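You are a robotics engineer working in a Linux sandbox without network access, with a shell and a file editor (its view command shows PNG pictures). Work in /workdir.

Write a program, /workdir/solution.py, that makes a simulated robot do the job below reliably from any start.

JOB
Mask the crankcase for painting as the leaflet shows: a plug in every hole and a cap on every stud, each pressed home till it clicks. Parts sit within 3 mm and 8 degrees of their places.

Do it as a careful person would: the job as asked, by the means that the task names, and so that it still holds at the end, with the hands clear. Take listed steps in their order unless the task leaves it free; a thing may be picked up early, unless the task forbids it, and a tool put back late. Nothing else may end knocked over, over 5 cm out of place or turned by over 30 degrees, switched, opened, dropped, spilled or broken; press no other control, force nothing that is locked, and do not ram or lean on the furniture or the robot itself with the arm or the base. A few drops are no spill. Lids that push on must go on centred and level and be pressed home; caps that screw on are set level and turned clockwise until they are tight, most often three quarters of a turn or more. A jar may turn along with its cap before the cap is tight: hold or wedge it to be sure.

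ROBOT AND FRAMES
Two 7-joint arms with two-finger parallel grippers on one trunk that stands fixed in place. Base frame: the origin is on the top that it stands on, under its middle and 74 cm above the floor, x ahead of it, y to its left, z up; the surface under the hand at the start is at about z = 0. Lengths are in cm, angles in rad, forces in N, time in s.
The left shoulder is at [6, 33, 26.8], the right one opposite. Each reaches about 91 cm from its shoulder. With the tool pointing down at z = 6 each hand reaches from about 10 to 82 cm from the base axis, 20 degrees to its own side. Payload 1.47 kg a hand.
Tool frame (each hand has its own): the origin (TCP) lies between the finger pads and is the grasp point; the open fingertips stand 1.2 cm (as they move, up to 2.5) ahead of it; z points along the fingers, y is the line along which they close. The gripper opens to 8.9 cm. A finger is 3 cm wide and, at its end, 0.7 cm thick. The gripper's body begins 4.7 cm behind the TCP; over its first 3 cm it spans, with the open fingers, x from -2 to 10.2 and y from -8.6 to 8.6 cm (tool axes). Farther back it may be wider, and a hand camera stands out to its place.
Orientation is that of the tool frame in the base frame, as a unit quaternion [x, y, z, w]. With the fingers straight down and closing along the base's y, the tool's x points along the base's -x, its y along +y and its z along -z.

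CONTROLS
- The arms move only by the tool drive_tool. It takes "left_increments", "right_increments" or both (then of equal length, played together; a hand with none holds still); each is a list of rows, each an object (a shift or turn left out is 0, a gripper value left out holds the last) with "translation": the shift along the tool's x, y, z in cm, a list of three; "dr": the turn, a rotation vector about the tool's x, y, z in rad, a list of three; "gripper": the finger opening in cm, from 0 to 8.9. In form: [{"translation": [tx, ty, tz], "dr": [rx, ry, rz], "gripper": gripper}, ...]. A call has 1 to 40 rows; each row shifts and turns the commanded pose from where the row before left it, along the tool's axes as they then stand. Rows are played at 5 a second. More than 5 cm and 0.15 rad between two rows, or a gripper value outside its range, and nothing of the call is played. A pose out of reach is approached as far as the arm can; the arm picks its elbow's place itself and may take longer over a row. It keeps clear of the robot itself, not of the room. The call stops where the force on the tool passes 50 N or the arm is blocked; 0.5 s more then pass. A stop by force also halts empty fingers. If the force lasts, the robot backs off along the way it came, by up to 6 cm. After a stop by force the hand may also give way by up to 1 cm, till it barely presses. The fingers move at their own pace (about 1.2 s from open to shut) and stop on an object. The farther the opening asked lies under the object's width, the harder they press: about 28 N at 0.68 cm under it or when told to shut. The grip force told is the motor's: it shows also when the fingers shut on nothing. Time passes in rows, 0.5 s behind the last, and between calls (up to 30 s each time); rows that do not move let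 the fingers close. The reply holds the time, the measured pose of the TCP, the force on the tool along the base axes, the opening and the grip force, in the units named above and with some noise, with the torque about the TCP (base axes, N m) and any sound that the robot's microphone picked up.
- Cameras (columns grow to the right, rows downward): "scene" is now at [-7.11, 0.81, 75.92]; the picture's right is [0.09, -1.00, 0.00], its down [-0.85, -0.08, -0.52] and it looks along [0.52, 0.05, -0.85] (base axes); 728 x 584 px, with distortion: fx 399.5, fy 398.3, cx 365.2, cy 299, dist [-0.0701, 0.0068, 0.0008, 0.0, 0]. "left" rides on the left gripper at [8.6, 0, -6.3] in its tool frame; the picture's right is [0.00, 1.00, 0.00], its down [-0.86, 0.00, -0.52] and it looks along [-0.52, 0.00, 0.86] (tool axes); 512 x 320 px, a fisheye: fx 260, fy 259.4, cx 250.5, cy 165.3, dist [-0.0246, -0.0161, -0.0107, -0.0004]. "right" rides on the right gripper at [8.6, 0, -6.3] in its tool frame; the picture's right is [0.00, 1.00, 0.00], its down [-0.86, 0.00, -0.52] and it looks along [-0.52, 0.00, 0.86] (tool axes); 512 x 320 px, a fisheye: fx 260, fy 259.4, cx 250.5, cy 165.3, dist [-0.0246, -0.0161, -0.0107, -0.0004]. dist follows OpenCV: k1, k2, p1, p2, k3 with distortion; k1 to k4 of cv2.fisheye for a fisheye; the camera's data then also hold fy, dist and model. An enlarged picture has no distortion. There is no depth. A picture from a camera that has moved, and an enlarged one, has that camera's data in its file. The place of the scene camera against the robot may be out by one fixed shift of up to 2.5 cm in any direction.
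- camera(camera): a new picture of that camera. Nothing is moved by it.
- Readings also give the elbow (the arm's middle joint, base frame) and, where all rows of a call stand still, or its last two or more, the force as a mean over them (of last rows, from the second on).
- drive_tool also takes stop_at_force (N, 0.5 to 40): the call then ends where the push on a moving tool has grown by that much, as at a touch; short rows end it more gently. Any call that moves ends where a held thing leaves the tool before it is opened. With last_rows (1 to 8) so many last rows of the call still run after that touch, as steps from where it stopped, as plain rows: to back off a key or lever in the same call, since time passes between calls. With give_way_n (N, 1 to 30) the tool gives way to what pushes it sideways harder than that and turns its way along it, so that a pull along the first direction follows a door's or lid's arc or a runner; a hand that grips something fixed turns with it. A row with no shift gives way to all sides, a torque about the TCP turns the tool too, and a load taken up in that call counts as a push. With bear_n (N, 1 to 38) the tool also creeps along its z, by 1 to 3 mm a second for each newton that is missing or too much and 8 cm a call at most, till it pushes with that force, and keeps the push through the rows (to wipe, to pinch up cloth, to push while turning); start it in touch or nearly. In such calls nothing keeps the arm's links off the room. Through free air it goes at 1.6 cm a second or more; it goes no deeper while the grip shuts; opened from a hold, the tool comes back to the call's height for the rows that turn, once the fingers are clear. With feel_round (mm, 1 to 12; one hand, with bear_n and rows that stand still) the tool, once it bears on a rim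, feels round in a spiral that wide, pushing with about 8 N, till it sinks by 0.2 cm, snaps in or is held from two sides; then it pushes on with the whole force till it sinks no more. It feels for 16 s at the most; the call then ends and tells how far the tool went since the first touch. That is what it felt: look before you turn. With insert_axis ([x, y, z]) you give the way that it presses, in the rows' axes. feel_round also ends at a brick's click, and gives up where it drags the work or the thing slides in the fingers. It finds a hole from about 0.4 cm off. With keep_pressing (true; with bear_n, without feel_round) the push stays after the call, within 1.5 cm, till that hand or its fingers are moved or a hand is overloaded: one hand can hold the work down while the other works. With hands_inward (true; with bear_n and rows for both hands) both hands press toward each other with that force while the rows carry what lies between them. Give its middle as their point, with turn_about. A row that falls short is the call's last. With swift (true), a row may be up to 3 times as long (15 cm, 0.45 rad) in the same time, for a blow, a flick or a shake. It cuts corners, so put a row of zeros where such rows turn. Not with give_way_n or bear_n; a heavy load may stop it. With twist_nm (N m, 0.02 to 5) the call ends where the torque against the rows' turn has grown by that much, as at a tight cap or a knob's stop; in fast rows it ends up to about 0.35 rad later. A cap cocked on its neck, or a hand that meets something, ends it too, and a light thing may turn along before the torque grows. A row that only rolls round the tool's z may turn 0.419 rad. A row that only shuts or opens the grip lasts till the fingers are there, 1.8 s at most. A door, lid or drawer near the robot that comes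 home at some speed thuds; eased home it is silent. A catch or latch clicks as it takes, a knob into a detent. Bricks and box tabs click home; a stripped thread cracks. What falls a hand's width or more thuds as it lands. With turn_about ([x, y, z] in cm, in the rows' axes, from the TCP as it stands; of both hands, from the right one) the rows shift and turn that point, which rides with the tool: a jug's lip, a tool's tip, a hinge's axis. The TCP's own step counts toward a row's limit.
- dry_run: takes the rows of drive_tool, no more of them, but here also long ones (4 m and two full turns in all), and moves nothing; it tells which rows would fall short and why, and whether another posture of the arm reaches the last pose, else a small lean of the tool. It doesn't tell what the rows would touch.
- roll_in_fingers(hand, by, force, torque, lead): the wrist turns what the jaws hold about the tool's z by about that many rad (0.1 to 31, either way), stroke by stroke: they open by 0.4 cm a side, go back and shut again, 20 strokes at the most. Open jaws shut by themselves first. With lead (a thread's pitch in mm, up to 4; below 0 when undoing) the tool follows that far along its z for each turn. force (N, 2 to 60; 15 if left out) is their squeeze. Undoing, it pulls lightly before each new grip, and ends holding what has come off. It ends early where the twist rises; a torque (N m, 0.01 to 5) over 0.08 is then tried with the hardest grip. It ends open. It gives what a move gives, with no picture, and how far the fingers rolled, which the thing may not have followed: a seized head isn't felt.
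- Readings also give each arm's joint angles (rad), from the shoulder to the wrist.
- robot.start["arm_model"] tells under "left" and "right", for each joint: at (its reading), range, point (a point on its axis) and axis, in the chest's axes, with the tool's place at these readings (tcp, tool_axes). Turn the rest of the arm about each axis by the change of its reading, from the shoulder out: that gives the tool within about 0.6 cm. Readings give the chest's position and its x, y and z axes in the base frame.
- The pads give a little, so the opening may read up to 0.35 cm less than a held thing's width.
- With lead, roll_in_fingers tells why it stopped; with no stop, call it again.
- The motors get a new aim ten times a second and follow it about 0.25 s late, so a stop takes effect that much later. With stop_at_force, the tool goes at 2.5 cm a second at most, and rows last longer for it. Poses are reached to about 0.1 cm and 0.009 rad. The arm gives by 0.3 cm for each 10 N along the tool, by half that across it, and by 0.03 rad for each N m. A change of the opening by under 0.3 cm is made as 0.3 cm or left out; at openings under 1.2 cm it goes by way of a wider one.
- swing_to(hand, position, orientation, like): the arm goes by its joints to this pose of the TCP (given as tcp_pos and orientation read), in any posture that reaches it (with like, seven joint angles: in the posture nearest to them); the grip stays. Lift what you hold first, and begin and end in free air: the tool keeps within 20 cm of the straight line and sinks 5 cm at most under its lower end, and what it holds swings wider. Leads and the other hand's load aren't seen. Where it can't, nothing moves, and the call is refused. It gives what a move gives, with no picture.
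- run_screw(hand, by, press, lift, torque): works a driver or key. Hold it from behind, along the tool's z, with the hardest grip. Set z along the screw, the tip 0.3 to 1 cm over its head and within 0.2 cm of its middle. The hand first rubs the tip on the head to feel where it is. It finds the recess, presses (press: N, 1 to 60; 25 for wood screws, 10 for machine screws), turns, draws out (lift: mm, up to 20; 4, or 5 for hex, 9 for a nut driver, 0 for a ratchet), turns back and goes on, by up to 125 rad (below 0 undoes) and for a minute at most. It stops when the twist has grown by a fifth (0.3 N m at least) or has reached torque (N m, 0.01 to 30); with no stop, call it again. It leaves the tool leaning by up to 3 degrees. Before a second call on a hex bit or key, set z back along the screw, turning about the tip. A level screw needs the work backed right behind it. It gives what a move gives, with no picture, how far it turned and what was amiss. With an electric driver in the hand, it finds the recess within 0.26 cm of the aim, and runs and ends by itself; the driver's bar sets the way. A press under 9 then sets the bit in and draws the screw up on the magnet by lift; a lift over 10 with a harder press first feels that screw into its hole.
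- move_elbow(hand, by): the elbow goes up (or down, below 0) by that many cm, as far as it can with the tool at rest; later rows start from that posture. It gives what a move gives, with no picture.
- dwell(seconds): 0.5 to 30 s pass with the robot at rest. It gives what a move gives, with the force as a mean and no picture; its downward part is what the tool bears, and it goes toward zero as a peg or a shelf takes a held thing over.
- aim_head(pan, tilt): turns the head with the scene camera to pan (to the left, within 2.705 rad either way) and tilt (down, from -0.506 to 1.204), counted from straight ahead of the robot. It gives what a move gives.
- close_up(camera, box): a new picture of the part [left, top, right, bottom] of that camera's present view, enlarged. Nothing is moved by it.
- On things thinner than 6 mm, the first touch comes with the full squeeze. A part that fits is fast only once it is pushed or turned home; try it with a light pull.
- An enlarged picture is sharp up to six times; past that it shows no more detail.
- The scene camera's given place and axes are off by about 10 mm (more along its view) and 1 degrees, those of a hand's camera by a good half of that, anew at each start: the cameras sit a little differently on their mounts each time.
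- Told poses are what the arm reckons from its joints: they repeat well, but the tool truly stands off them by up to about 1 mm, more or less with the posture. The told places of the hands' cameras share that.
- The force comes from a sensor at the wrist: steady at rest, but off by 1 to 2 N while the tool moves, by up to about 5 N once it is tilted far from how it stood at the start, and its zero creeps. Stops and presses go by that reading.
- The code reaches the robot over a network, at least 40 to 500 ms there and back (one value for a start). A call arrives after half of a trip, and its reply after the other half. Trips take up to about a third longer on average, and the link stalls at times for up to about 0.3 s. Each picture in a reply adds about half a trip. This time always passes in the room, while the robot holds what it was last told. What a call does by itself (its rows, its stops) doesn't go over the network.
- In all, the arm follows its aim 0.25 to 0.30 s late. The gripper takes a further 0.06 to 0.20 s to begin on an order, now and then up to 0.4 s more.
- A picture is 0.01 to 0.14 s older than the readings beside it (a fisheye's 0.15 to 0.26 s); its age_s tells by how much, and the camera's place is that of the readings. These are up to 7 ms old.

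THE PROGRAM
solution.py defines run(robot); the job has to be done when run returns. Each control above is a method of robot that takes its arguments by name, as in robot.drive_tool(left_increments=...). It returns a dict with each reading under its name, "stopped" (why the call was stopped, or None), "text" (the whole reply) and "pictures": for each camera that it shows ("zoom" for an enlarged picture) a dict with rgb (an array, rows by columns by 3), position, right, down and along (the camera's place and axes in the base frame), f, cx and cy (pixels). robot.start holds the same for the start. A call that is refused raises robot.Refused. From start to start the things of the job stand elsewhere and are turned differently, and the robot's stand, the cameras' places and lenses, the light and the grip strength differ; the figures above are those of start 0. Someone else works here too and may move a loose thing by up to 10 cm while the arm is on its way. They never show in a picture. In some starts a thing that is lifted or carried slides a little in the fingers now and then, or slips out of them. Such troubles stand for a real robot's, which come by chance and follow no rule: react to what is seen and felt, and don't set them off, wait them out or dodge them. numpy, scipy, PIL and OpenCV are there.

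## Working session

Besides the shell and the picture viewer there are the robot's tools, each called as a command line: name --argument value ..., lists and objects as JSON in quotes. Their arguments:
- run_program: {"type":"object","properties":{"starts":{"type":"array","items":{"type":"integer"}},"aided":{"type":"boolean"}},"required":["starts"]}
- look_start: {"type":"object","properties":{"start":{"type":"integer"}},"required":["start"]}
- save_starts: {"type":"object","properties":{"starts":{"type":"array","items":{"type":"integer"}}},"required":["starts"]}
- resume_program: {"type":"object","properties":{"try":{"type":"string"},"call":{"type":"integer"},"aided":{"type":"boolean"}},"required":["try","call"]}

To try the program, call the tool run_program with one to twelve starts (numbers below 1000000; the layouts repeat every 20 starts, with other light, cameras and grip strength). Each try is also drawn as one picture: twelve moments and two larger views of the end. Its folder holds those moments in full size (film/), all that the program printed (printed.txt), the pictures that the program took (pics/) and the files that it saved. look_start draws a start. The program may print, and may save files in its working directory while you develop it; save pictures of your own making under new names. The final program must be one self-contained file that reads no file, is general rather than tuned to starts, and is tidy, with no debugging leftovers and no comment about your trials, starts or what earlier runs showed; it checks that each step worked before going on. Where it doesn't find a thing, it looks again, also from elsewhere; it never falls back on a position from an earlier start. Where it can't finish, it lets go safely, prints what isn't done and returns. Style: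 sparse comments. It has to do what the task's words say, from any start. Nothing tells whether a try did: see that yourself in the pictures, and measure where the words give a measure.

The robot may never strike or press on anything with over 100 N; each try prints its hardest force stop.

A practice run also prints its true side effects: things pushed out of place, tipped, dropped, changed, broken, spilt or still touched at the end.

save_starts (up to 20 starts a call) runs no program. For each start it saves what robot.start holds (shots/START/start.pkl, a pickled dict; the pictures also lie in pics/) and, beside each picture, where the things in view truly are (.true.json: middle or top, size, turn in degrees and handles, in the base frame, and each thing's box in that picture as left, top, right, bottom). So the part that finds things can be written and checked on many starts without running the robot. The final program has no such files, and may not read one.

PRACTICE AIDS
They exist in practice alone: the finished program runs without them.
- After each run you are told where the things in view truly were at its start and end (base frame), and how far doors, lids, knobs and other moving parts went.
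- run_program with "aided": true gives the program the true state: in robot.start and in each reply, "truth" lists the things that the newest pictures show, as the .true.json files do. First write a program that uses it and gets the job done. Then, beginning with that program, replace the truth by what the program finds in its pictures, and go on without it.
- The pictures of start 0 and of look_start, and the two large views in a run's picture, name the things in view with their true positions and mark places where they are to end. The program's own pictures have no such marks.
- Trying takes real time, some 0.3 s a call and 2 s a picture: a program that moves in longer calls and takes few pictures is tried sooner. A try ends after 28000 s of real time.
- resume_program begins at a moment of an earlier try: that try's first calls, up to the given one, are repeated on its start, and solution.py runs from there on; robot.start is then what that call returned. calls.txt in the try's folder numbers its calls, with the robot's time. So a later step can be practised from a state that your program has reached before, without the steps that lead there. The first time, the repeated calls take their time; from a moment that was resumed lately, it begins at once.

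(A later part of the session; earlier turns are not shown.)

View /workdir/w/m.png

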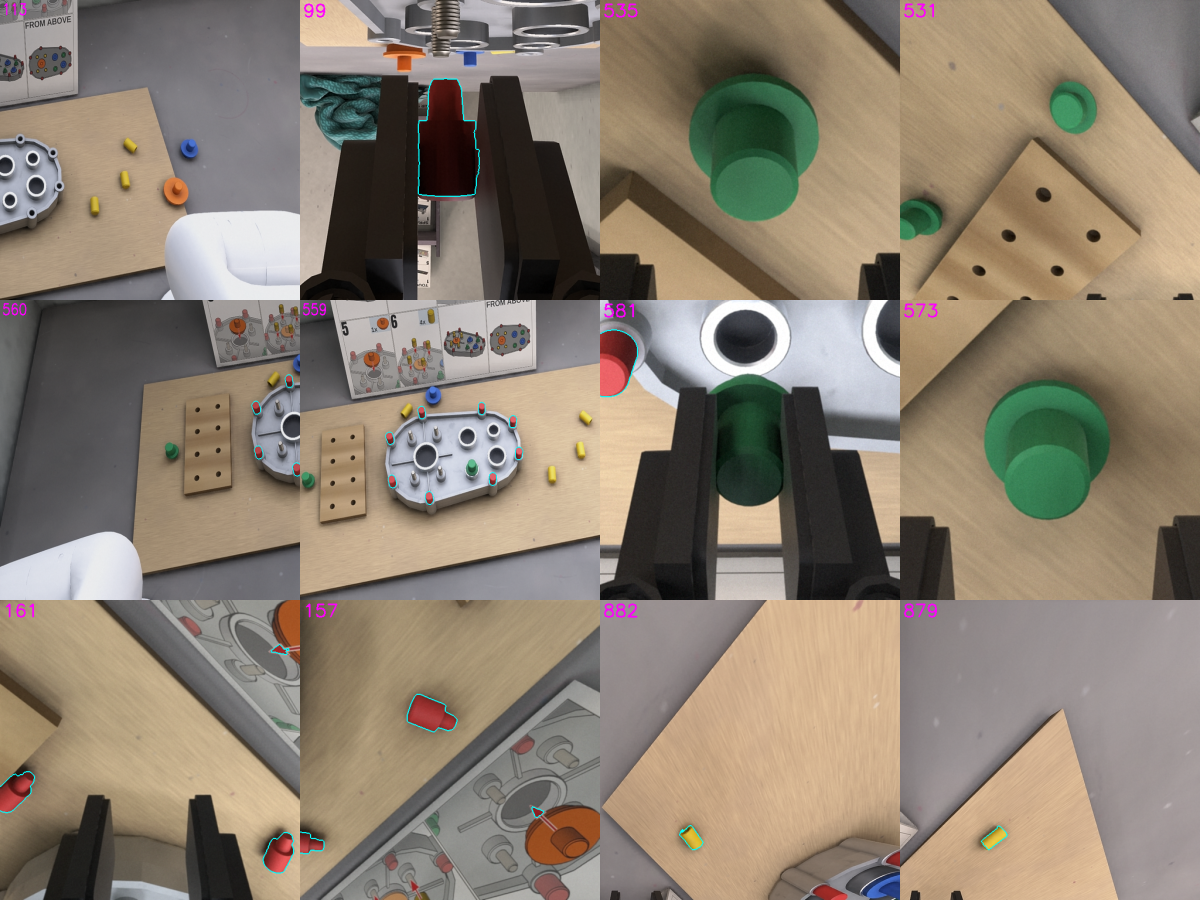

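```bash
cd /workdir; ls; ls src w | head -100; wc -l src/*; ls runs | tail -30
```

```text
__pycache__
pics
runs
shots
solution.py
src
start0
w
src:
a_geom.py
b_arm.py
c_motion.py
d_things.py
dev.sh
e_vision.py
f_grasp.py
g_station.py
h_cell.py
i_job.py
mk.sh
x1.py
x2.py
x3.py
x_base.py
x_debug.py

w:
ba.py
ba0.pkl
ba1.pkl
ba2.pkl
ba2.py
cam.py
carve.pkl
carve.py
col.py
dev.py
final.py
fits.pkl
grid0.png
grid1.png
grip.py
kin.py
m.png
m1.png
m2.png
mock.py
mont.py
ovl.py
room.pkl
room.py
s9cam.pkl
show.py
src_v1
st.py
t1.py
t2.py
t20.py
t21.py
t22.py
t23.py
t24.py
t25.py
t3.py
t4.py
t5.py
t6.py
t7.py
t8.py
  106 src/a_geom.py
  104 src/b_arm.py
  186 src/c_motion.py
   93 src/d_things.py
    3 src/dev.sh
  286 src/e_vision.py
  160 src/f_grasp.py
   40 src/g_station.py
  254 src/h_cell.py
  243 src/i_job.py
    2 src/mk.sh
   21 src/x1.py
   10 src/x2.py
   38 src/x3.py
   26 src/x_base.py
  106 src/x_debug.py
 1678 total
006_start9
007_start3
008_start15
009_start15
010_start15
011_start15
012_start18
012_start6
013_start0
014_start0
015_start0
015_start6
016_start12
016_start17
016_start18
016_start2
016_start3
016_start8
017_start1
017_start10
017_start11
017_start12
017_start13
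017_start14
017_start16
017_start19
017_start2
017_start4
017_start5
017_start7
```

```bash
cd /workdir/src; cat a_geom.py b_arm.py c_motion.py d_things.py
```

```text
"""Masks a crankcase: plugs in its holes and caps on its studs, in the leaflet's order."""
from functools import cache

import cv2
import numpy as np
from scipy.ndimage import gaussian_filter, map_coordinates
from scipy.optimize import least_squares
from scipy.spatial.transform import Rotation

# Lengths are in cm, poses are 4x4 matrices in the base frame.
X, Y, Z = np.eye(3)
BOARD_TOP = 1.2
BOSS_TOP = 4.8


class Trouble(Exception):
    """A step did not work; the job may go on with another try."""


def unit(v):
    v = np.asarray(v, float)
    return v / np.maximum(np.linalg.norm(v, axis=-1, keepdims=True), 1e-9)


def pose(position=(0, 0, 0), turn=(0, 0, 0)):
    T = np.eye(4)
    T[:3, :3] = Rotation.from_rotvec(turn).as_matrix()
    T[:3, 3] = position
    return T


def frame(position, z, x):
    z = unit(z)
    y = unit(np.cross(z, x))
    T = np.eye(4)
    T[:3] = np.column_stack([np.cross(y, z), y, z, position])
    return T


def apply(T, points):
    return points @ np.swapaxes(T[..., :3, :3], -1, -2) + (T[:3, 3] if T.ndim == 2 else T[..., None, :3, 3])


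def inverse(T):
    return np.linalg.inv(T)


def raised(T, height):
    return pose(Z * height) @ T


def rotvec(T):
    return Rotation.from_matrix(T[..., :3, :3]).as_rotvec()


def angle_between(a, b):
    return np.arccos(np.clip((unit(a) * unit(b)).sum(-1), -1, 1))


def heading(angle):
    return np.array([np.cos(angle), np.sin(angle), 0.0])


def grid(*axes):
    return np.stack(np.meshgrid(*axes, indexing='ij'), -1).reshape(-1, len(axes))


def beyond(a, b):
    """Distance from a region, given the signed distances from two bounds that cross."""
    return np.hypot(np.maximum(a, 0), np.maximum(b, 0)) + np.minimum(np.maximum(a, b), 0)


class Solid:
    """A prism from z0 to z1 in the frame T; plan gives the signed distance from its cross-section."""

    def __init__(self, T, plan, z0, z1):
        self.T, self.plan, self.z0, self.z1 = T, plan, z0, z1

    def distance(self, points):
        x, y, z = np.moveaxis((points - self.T[:3, 3]) @ self.T[:3, :3], -1, 0)
        return beyond(self.plan(x, y), np.maximum(self.z0 - z, z - self.z1))


def box(T, low, high):
    return Solid(T, lambda x, y: beyond(np.maximum(low[0] - x, x - high[0]), np.maximum(low[1] - y, y - high[1])),
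                 low[2], high[2])


def cylinder(T, radius, z0, z1, bore=-1e3):
    return Solid(T, lambda x, y: np.maximum(np.hypot(x, y) - radius, bore - np.hypot(x, y)), z0, z1)


def clearance(solids, centres, radii, limit=3.0):
    """The least gap between the solids and each set of balls; centres is (sets, balls, 3)."""
    if not len(centres):
        return np.zeros(0)
    middles = (centres.max(0) + centres.min(0)) / 2
    reach = np.linalg.norm(centres.max(0) - middles, axis=1) + radii + limit
    gaps = np.full(len(centres), limit)
    for solid in solids:
        near = solid.distance(middles) < reach
        if near.any():
            gaps = np.minimum(gaps, (solid.distance(centres[:, near]) - radii[near]).min(1))
    return gaps


# The right arm as balls (link, x, y, z, radius) about its shoulder, all joints at zero; the left is its mirror image.
ARM_BALLS = np.array([
    (0, 0, 0, -22, 7), (0, 0, 0, -14, 6), (1, 0, 0, -7, 5.5), (1, 0, 0, 0, 5.8), (2, 0, 7.5, 0, 5.7),
    (2, 0, 7.5, 6, 5.5), (2, 0, 7.5, 11.5, 5.7), (2, 0, 0, 11.5, 5.5), (2, 0, 0, 17, 5.2), (3, 0, 1, 23, 5),
    (3, 2.5, 2.5, 27, 5), (3, 5.25, 2.5, 29.3, 5.5), (3, 5.25, -2.5, 29.3, 5.2), (4, 5.25, -6.7, 29.3, 5.7),
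    (4, 1.5, -6.5, 34, 5.4), (4, -2.5, -6.5, 39, 5.4), (4, -2.5, 0.5, 38.5, 5.4), (4, -2.5, 0, 44, 5.2),
    (4, -2.5, -3.5, 45, 5), (5, -2.5, 0, 50, 5), (5, -2.5, -4.5, 54.5, 3.8), (5, -2.5, -6.5, 59, 3.6),
    (5, -2.5, -5, 63.55, 4.8), (6, -2.5, 1.5, 63.55, 5.2), (6, -10.1, 0.5, 63, 5.4), (6, -10.1, 0, 69.5, 4.6)])
# The gripper's body, camera and fittings as balls (x, y, z, radius) in the tool frame.
BODY_BALLS = np.array(
    [(x, y, -5.8, 1.25) for x in (-1.3, 1.3) for y in (-4.1, -1.4, 1.4, 4.1)]
    + [(0, y, z, r) for y in (-2.2, 2.2) for z, r in ((-8.3, 3.4), (-12.3, 3.9))]
    + [(9, 0, -8.2, 2.6), (6, 0, -10.5, 1.3), (-4.2, 0, -9.6, 2), (-4.2, 0, -11.2, 2), (0, -5.5, -16.5, 1.5)])
PAD = 1.5


def fingertip(width):
    return np.sqrt(30.25 - (width / 2 - 0.9) ** 2) - 2.99


def hand_balls(width, fine=False):
    """The hand at this opening as (x, y, z, radius); fine gives the fingers as points of their surface."""
    tip, y = fingertip(width), width / 2
    corner = np.array([0, np.interp(width, (0, 3.2, 8.9), (4.7, 6, 8)),
                       np.interp(width, (0, 3.2, 8.9), (-4, -4.8, -7)), 1.25])
    joint = np.array([0, y + 1.1, tip - 4.6, 1.15])
    side = [joint + (corner - joint) * s for s in (0, 0.33, 0.67, 1)] + [(corner + (0, 4, -9, 1.25)) / 2]
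    if fine:
        xs = np.linspace(-1.55, 1.55, 9)
        side += [*grid(xs, (y, y + 0.35, y + 0.7), [tip], [0]),
                 *grid(xs[::2], (y, y + 0.7), tip - np.array([0.4, 0.8, 1.3, 1.9, 2.6, 3.4, 4.2]), [0]),
                 *grid((-0.85, 0, 0.85), [y + 1.35], tip - np.array([0.9, 1.6, 2.4, 3.2]), [0])]
    else:
        side += [*grid((-0.8, 0.8), [y + 0.5], tip - np.array([0.7, 2, 3.3]), [1.1])]
    return np.vstack([side, np.array(side) * (1, -1, 1, 1), BODY_BALLS])


class Arm:
    """Kinematics and body of one arm; joint angles come as rows, many postures at once."""

    def __init__(self, start, side):
        model, axes = start['arm_model'][side], np.array(start['chest axes'])
        self.side, self.sign = side, 1 if side == 'right' else -1
        self.at, self.limits = np.array(model['at']), np.array(model['range']) + (0.12, -0.12)
        self.points = np.array(model['point']) @ axes + start['chest position']
        self.axes = unit(np.array(model['axis']) @ axes)
        tool_axes = np.array(model['tool_axes']) @ axes
        self.tool_at = frame(np.array(model['tcp']) @ axes + start['chest position'], tool_axes[2], tool_axes[0])
        self.twists = np.zeros((7, 4, 4))
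        self.twists[:, :3, :3] = np.cross(np.eye(3), self.axes[:, None])
        self.twists[:, :3, 3] = np.cross(self.points, self.axes)
        self.link = ARM_BALLS[:, 0].astype(int)
        upright = np.c_[ARM_BALLS[:, 1:4] * (1, self.sign, 1) + self.points[0], np.ones(len(self.link))]
        self.centres = inverse(self.links(np.zeros((1, 7)))[0, self.link]) @ upright[..., None]

    def links(self, q):
        angle = (q - self.at)[..., None, None]
        steps = np.eye(4) + np.sin(angle) * self.twists + (1 - np.cos(angle)) * (self.twists @ self.twists)
        chain = [np.broadcast_to(np.eye(4), (len(q), 4, 4))]
        for i in range(7):
            chain.append(chain[-1] @ steps[:, i])
        return np.stack(chain, 1)

    def tool(self, q):
        return self.links(q)[:, 7] @ self.tool_at

    def balls(self, q, hand):
        links = self.links(q)
        arm = (links[:, self.link] @ self.centres)[..., :3, 0]
        centres = np.concatenate([arm, apply(links[:, 7] @ self.tool_at, hand[:, :3])], 1)
        return centres, np.r_[ARM_BALLS[:, 4], hand[:, 3]]

    def solve(self, targets, q, steps=25):
        """Postures for the targets from the guesses q, the third joint kept; also which of them are valid."""
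        q = np.array(q, float)
        for _ in range(steps):
            links = self.links(q)
            tools = links[:, 7] @ self.tool_at
            error = np.c_[(targets[:, :3, 3] - tools[:, :3, 3]) / 30, rotvec(targets @ inverse(tools))]
            if np.abs(error).max() < 1e-5:
                break
            axes = (links[:, :7, :3, :3] @ self.axes[..., None])[..., 0]
            pivots = (links[:, :7, :3, :3] @ self.points[..., None])[..., 0] + links[:, :7, :3, 3]
            J = np.concatenate([np.cross(axes, tools[:, None, :3, 3] - pivots) / 30, axes], 2)
            J[:, 2] = 0
            change = (J @ np.linalg.solve(J.transpose(0, 2, 1) @ J + 1e-3 * np.eye(6), error[..., None]))[..., 0]
            q += change * np.minimum(1, 0.6 / np.maximum(np.abs(change).max(1, keepdims=True), 1e-9))
        q = (q + np.pi) % (2 * np.pi) - np.pi
        inside = ((q > self.limits[:, 0]) & (q < self.limits[:, 1])).all(1)
        return q, inside & (np.abs(error).max(1) < 1e-3) & (q[:, 3] > 0.6) & (q[:, 3] < 2.95) & (q[:, 5] > 0.2)

    def postures(self, targets):
        """Valid postures for the targets, with the index of the target of each."""
        rows = grid(np.arange(len(targets)), (-1.2, -0.7, -0.25, 0.25, 0.7), (-1.6, 0, 1.6))
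        index = rows[:, 0].astype(int)
        away = targets[index, :3, 3] - 20 * targets[index, :3, 2] - self.points[0]
        q = np.tile([0, -0.1, 0, 1.8, 0, 1.2, 0], (len(rows), 1))
        q[:, 0] = self.sign * np.arctan2(away[:, 1], away[:, 0]) - rows[:, 1]
        q[:, 2], q[:, 4] = rows[:, 1], rows[:, 2]
        q, valid = self.solve(targets[index], q)
        _, first = np.unique(np.c_[index, q.round(1)][valid], axis=0, return_index=True)
        return q[valid][first], index[valid][first]


class Hand(Arm):
    """One arm with its planning and its moves."""

    def __init__(self, job, side):
        super().__init__(job.robot.start, side)
        self.job, self.robot = job, job.robot
        self.rng = np.random.default_rng(1)
        self.aim = self.pose
        self.held, self.load = None, np.zeros((0, 4))
        self.lens = self.robot.camera(camera=side)['pictures'][side]
        self.seat = inverse(self.pose) @ frame(self.lens['position'], self.lens['along'], self.lens['right'])
        self.mount, self.case = np.eye(4), None

    def reading(self, name):
        return np.array(self.job.state[f'{self.side}_{name}'])

    @property
    def q(self):
        return self.reading('joint angles')

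    @property
    def force(self):
        return self.reading('ft_force')

    @property
    def width(self):
        return float(np.clip(self.reading('grip_width'), 0, 8.9))

    @property
    def pose(self):
        return pose(self.reading('tcp_pos'), Rotation.from_quat(self.reading('orientation')).as_rotvec())

    def hold(self, part):
        """Notes the part in the fingers, with its pose in the tool frame, or None."""
        self.held = part
        self.load = np.array([(*part.middle, np.hypot(part.kind.radius, 1))] if part else np.zeros((0, 4)))

    def shape(self):
        return np.vstack([hand_balls(self.width), self.load])

    def room(self, q, hand=None, solids=None):
        """The least gap of each posture to the room, the other arm and itself."""
        centres, radii = self.balls(q, self.shape() if hand is None else hand)
        link = np.r_[self.link, np.full(len(radii) - len(self.link), 7)]
        other = self.job.other(self)
        others, other_radii = other.balls(other.q[None], other.shape())
        solids = self.job.solids() if solids is None else solids
        gaps = [clearance(solids, centres[:, link > 1], radii[link > 1])]
        for a, b, rb in ((link > 1, others, other_radii + 2), (link > 4, centres[:, link < 3], radii[link < 3]),
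                         (link == 7, centres[:, link == 4], radii[link == 4])):
            squares = ((centres[:, a] ** 2).sum(2)[:, :, None] + (b ** 2).sum(2)[:, None]
                       - 2 * centres[:, a] @ b.transpose(0, 2, 1))
            gaps.append((np.sqrt(np.maximum(squares, 0)) - radii[a, None] - rb).min((1, 2)))
        return np.minimum.reduce(gaps)

    def strain(self, q, travel=0.12):
        """How awkward each posture is."""
        edge = np.minimum(q - self.limits[:, 0], self.limits[:, 1] - q).min(1)
        return (3 * np.maximum(0.35 - edge, 0) + 4 * np.maximum(0.5 - q[:, 5], 0) + 0.3 * np.abs(q[:, 2])
                + 2 * np.maximum(1 - q[:, 3], 0) + 0.15 * np.abs(q[:, 4]) + travel * np.abs(q - self.q).sum(1))

    def route(self, goal, direct=True):
        """Postures that lead to the goal through free air, or None."""
        start, solids = self.q, self.job.solids()
        ends = self.room(np.array([start, goal]), solids=solids)

        def advance(a, b):
            """The posture up to which the way from a to b is free."""
            q = np.linspace(a, b, int(np.abs(a - b).max() / 0.04) + 3)
            need = np.minimum.reduce([np.full(len(q), 2.0), ends[0] - 0.15 + 4 * np.abs(q - start).max(1),
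                                      ends[1] - 0.15 + 4 * np.abs(q - goal).max(1)])
            for first in range(0, len(q), 20):
                blocked = np.flatnonzero(self.room(q[first:first + 20], solids=solids) < need[first:first + 20])
                if len(blocked):
                    return q[max(first + blocked[0] - 3, 0)]
            return b

        def nearest(tree, q):
            return min(tree, key=lambda path: np.abs(path[-1] - q).sum())

        if direct and advance(start, goal) is goal:
            return [goal]
        trees = [[[start]], [[goal]]]
        for n in range(500):
            near, far = trees[n % 2], trees[1 - n % 2]
            share = self.rng.uniform(0, 1, 7 if n % 4 > 1 else 1)
            via = np.clip(start + (goal - start) * share + self.rng.normal(0, 0.12 + n / 600, 7), *self.limits.T)
            via[5] = max(via[5], 0.4)
            path = nearest(near, via)
            via = advance(path[-1], via)
            if np.abs(via - path[-1]).max() < 0.1:
                continue
            near.append(path + [via])
            back = nearest(far, via)
            if advance(back[-1], via) is via:
                whole = (near[-1] + back[::-1])[::-1 if n % 2 else 1]
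                short = [0] if direct else [0, 1]
                while short[-1] < len(whole) - 1:
                    short.append(next(i for i in range(len(whole) - 1, short[-1], -1)
                                      if i == short[-1] + 1 or advance(whole[short[-1]], whole[i]) is whole[i]))
                return [whole[i] for i in short[1:]]
        return None

    def travel(self, goal, path=None):
        for attempt in range(5):
            path = path or self.route(goal, attempt < 2)
            if path is None:
                raise Trouble('no free way')
            if all(self.swing(q) for q in path):
                return
            path = None
        raise Trouble('the arm does not follow its way')

    def swing(self, goal):
        """Goes straight by the joints, in short stages; tells whether the arm kept to them."""
        start = self.q
        stages = int(np.ceil((np.abs(goal - start) / (0.6, 0.5, 0.6, 0.6, 0.9, 0.8, 1.6)).max() + 1e-6))
        for q in np.linspace(start, goal, stages + 1)[1:]:
            target = self.tool(q[None])[0]
            try:
                self.job.note(self.robot.swing_to(hand=self.side, position=target[:3, 3].tolist(), like=q.tolist(),
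                                                  orientation=Rotation.from_matrix(target[:3, :3]).as_quat().tolist()))
            except self.robot.Refused:
                return False
            self.aim = target
            if self.job.state['stopped']:
                self.aim = self.pose
                raise Trouble(self.job.state['stopped'])
            planned, real = self.balls(np.array([q, self.q]), self.load[:0])[0][:, self.link > 2]
            if np.abs(planned - real).max() > 3:
                return False
        return True

    def reach(self, targets, costs=0.0, margin=1.5):
        """Goes to the best of these poses; gives its index."""
        targets = np.array(targets)
        q, index = self.postures(targets)
        if len(q):
            gaps = self.room(q)
            cost = self.strain(q) + (np.zeros(len(targets)) + costs)[index] + 0.5 * (3 - gaps)
            for i in [i for i in np.argsort(cost) if gaps[i] > margin][:4]:
                path = self.route(q[i])
                if path:
                    self.travel(q[i], path)
                    return index[i]
        raise Trouble('out of reach')

    def drive(self, rows, **options):
        try:
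            self.job.note(self.robot.drive_tool(**{f'{self.side}_increments': rows}, **options))
        except self.robot.Refused as refusal:
            self.aim = self.pose
            raise Trouble(refusal) from None
        if self.job.state['stopped'] or 'bear_n' in options:
            self.aim = self.pose
        return self.job.state

    def line(self, target, step=1.5, slow=0.0, **options):
        """Moves the tool straight to the target, the last slow cm gently; gives why it stopped, if it did."""
        change = inverse(self.aim) @ target
        shift, turn = change[:3, 3], rotvec(change)
        length = np.linalg.norm(shift)
        share = max(1 - slow / max(length, 1e-6), 0) if slow else 1
        fast = int(np.ceil(share * max(length / step, np.linalg.norm(turn) / 0.1, 1e-6)))
        gentle = int(np.ceil((1 - share) * max(length, np.linalg.norm(turn) * 2) / 0.1))
        marks = np.r_[np.linspace(0, share, min(fast, 12) + 1), np.linspace(share, 1, min(gentle, 28) + 1)[1:]]
        rows = [{'translation': (shift @ pose(turn=turn * a)[:3, :3] * (b - a)).tolist(), 'dr': (turn * (b - a)).tolist()}
                for a, b in zip(marks, marks[1:])]
        self.aim = target.copy()
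        return self.drive(rows, **options)['stopped']

    def grip(self, opening):
        self.drive([{'gripper': float(np.clip(opening, 0, 8.9))}, {}])

    def look(self, point, size):
        """A view by the hand's camera of about that many cm round the point."""
        self.job.note(self.robot.dwell(seconds=0.5))
        return close_up(self.robot, self.side, self.lens, self.pose @ self.seat, self.mount, point, size)

    def sighting(self, point, distance, yaw, ahead=0.3, aside=0.0, lean=0.0):
        """The pose from which the camera sees the point at these angles from the tool's z."""
        T = frame(point, -Z, heading(yaw)) @ pose(turn=Y * lean)
        ray = unit([-np.tan(ahead), np.tan(aside), 1])
        return T @ pose(-distance * ray - self.seat[:3, 3])


class Kind:
    """A sort of part. Its frame has z from the top to the end that goes in; pieces are (z, radius) profiles."""

    def __init__(self, name, pieces, colour, seats, seat_height):
        self.name, self.pieces, self.colour = name, [np.array(p, float) for p in pieces], colour
        self.seats, self.seat_height = np.array(seats, float), seat_height
        self.length = pieces[-1][-1][0]
        self.radius = max(p[:, 1].max() for p in self.pieces)
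        self.grip_length, self.grip_radius = self.pieces[0].max(0)
        self.middle = Z * self.length / 2
        self.lying = np.pi / 2 + np.arctan((self.radius - self.grip_radius) / 1.5)
        # The tilts at which it may be set down, with their costs: a flanged plug falls back on its foot.
        self.rests = [(0, 0), (0.45, 0.8), (0.85, 2), (self.lying, 6)] if len(pieces) > 2 else [(self.lying, 0)]
        angles = np.linspace(0, 2 * np.pi, 48, endpoint=False)
        self.rings = [np.array([(r * np.cos(a), r * np.sin(a), z) for z, r in p for a in angles]) for p in pieces]
        self.surface = np.vstack(self.rings)[::3]

    def tinge(self, a, b):
        """Like the colour's test, but true also where glare pales it."""
        return self.colour(a, b) | self.colour(1.4 * a, 1.4 * b) | self.colour(1.9 * a, 1.9 * b)

    def solids(self, T):
        return [cylinder(T, p[:, 1].max(), p[0, 0], p[-1, 0]) for p in self.pieces]

    def resting(self, point, tilt, towards):
        """The pose with the middle over the point and the lowest edge at its height."""
        T = frame(point, -Z, towards) @ pose(turn=Y * tilt) @ pose(-self.middle)
        return raised(T, point[2] - apply(T, self.surface)[:, 2].min())


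def flanged(flange, foot):
    return [[(0, 0.65), (0.1, 0.75), (1.6, 0.75)], [(1.6, flange), (1.9, flange)],
            [(1.9, foot), (2.53, foot), (2.8, foot - 0.12)]]


# A colour is a test on log(red / green) and log(green / blue); seats are in the crankcase's frame, from its widest bore.
SMALL = Kind('small plug', [[(0, 0.6), (0.1, 0.7), (1.6, 0.7)], [(1.6, 0.39), (2.25, 0.39), (2.5, 0.28)]],
             lambda a, b: (a > 0.55) & (b < 0.5 * a),
             [(7.7, 0), (6.5, -12.2), (2.95, -17.99), (-2.95, -17.99), (-6.5, -12.2), (-7.7, 0), (-3.85, 6.67),
              (3.85, 6.67)], 6.4)
MEDIUM = Kind('medium plug', flanged(1.2, 0.85), lambda a, b: (a < -0.3) & (b > 0.1), [(2.6, -14), (-3.8, -8.6)], 6.7)
LARGE = Kind('large plug', flanged(1.7, 1.38), lambda a, b: (a + b < -0.42) & (b < -0.2), [(2.2, -8.6), (-2.2, -13.8)], 6.7)
WIDE = Kind('wide plug', flanged(2.3, 1.95), lambda a, b: (a > 0.42) & (b > 0.5) & (b > 0.6 * a) & (a + b > 1.15), [(0, 0)], 6.7)
CAP = Kind('stud cap', [[(0, 0.61), (0.15, 0.75), (2.45, 0.75), (2.5, 0.71)]],
           lambda a, b: (a > -0.1) & (a < 0.42) & (b > 0.62) & (b > 0.25 + 1.6 * a),
           [(3.65, 2.55), (3.65, -2.55), (-3.65, 2.55), (-3.65, -2.55)], 7.3)
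KINDS = (SMALL, MEDIUM, LARGE, WIDE, CAP)
# Each hole as (x, y, radius, outer radius of its boss).
HOLES = np.array([(*seat, *radii) for kind, radii in zip(KINDS, ((0.44, 0.93), (0.9, 1.35), (1.43, 1.86), (2, 2.46)))
                  for seat in kind.seats])
CASE_FLOOR = 3.7
RACK_TOP = 2.1
RACK_HOLES = grid((-6, -2, 2, 6), (-2, 2), [0.42], [1.0])
STUD_TOP = 6.8


def case_outline(x, y):
    return np.hypot(x, y - np.clip(y, -12.2, 0)) - np.interp(y, (-12.2, 0), (6.5, 7.7))


def case_solids(T):
    solids = [Solid(T, lambda x, y: case_outline(x, y) - 0.1, 0, CASE_FLOOR),
              Solid(T, lambda x, y: np.abs(case_outline(x, y) + 0.2) - 0.35, 0, BOSS_TOP - 0.35),
              box(T, (-7, -0.15, 0), (7, 0.15, CASE_FLOOR + 0.35)), box(T, (-0.15, -5.5, 0), (0.15, 7, CASE_FLOOR + 0.35))]
    solids += [cylinder(T @ pose((x, y, 0)), outer, 0, BOSS_TOP, inner) for x, y, inner, outer in HOLES]
    return solids + [cylinder(T @ pose((x, y, 0)), radius, 0, top)
                     for x, y in CAP.seats for radius, top in ((0.85, BOSS_TOP), (0.4, STUD_TOP))]


class Part:
    """A part as it was seen; error tells how well it fitted, and is None for a mere patch of its colour."""

    def __init__(self, kind, T, error=None):
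        self.kind, self.T, self.error = kind, T, error

    @property
    def middle(self):
        return apply(self.T, self.kind.middle)

    @property
    def tilt(self):
        return angle_between(self.T[:3, 2], -Z)

    @property
    def reversed(self):
        return self.T @ pose(2 * self.kind.middle, X * np.pi)

    def solids(self):
        if self.error is None:
            return [cylinder(pose(self.middle), self.kind.radius + 0.8, -5, 1.8)]
        return self.kind.solids(self.T)
```

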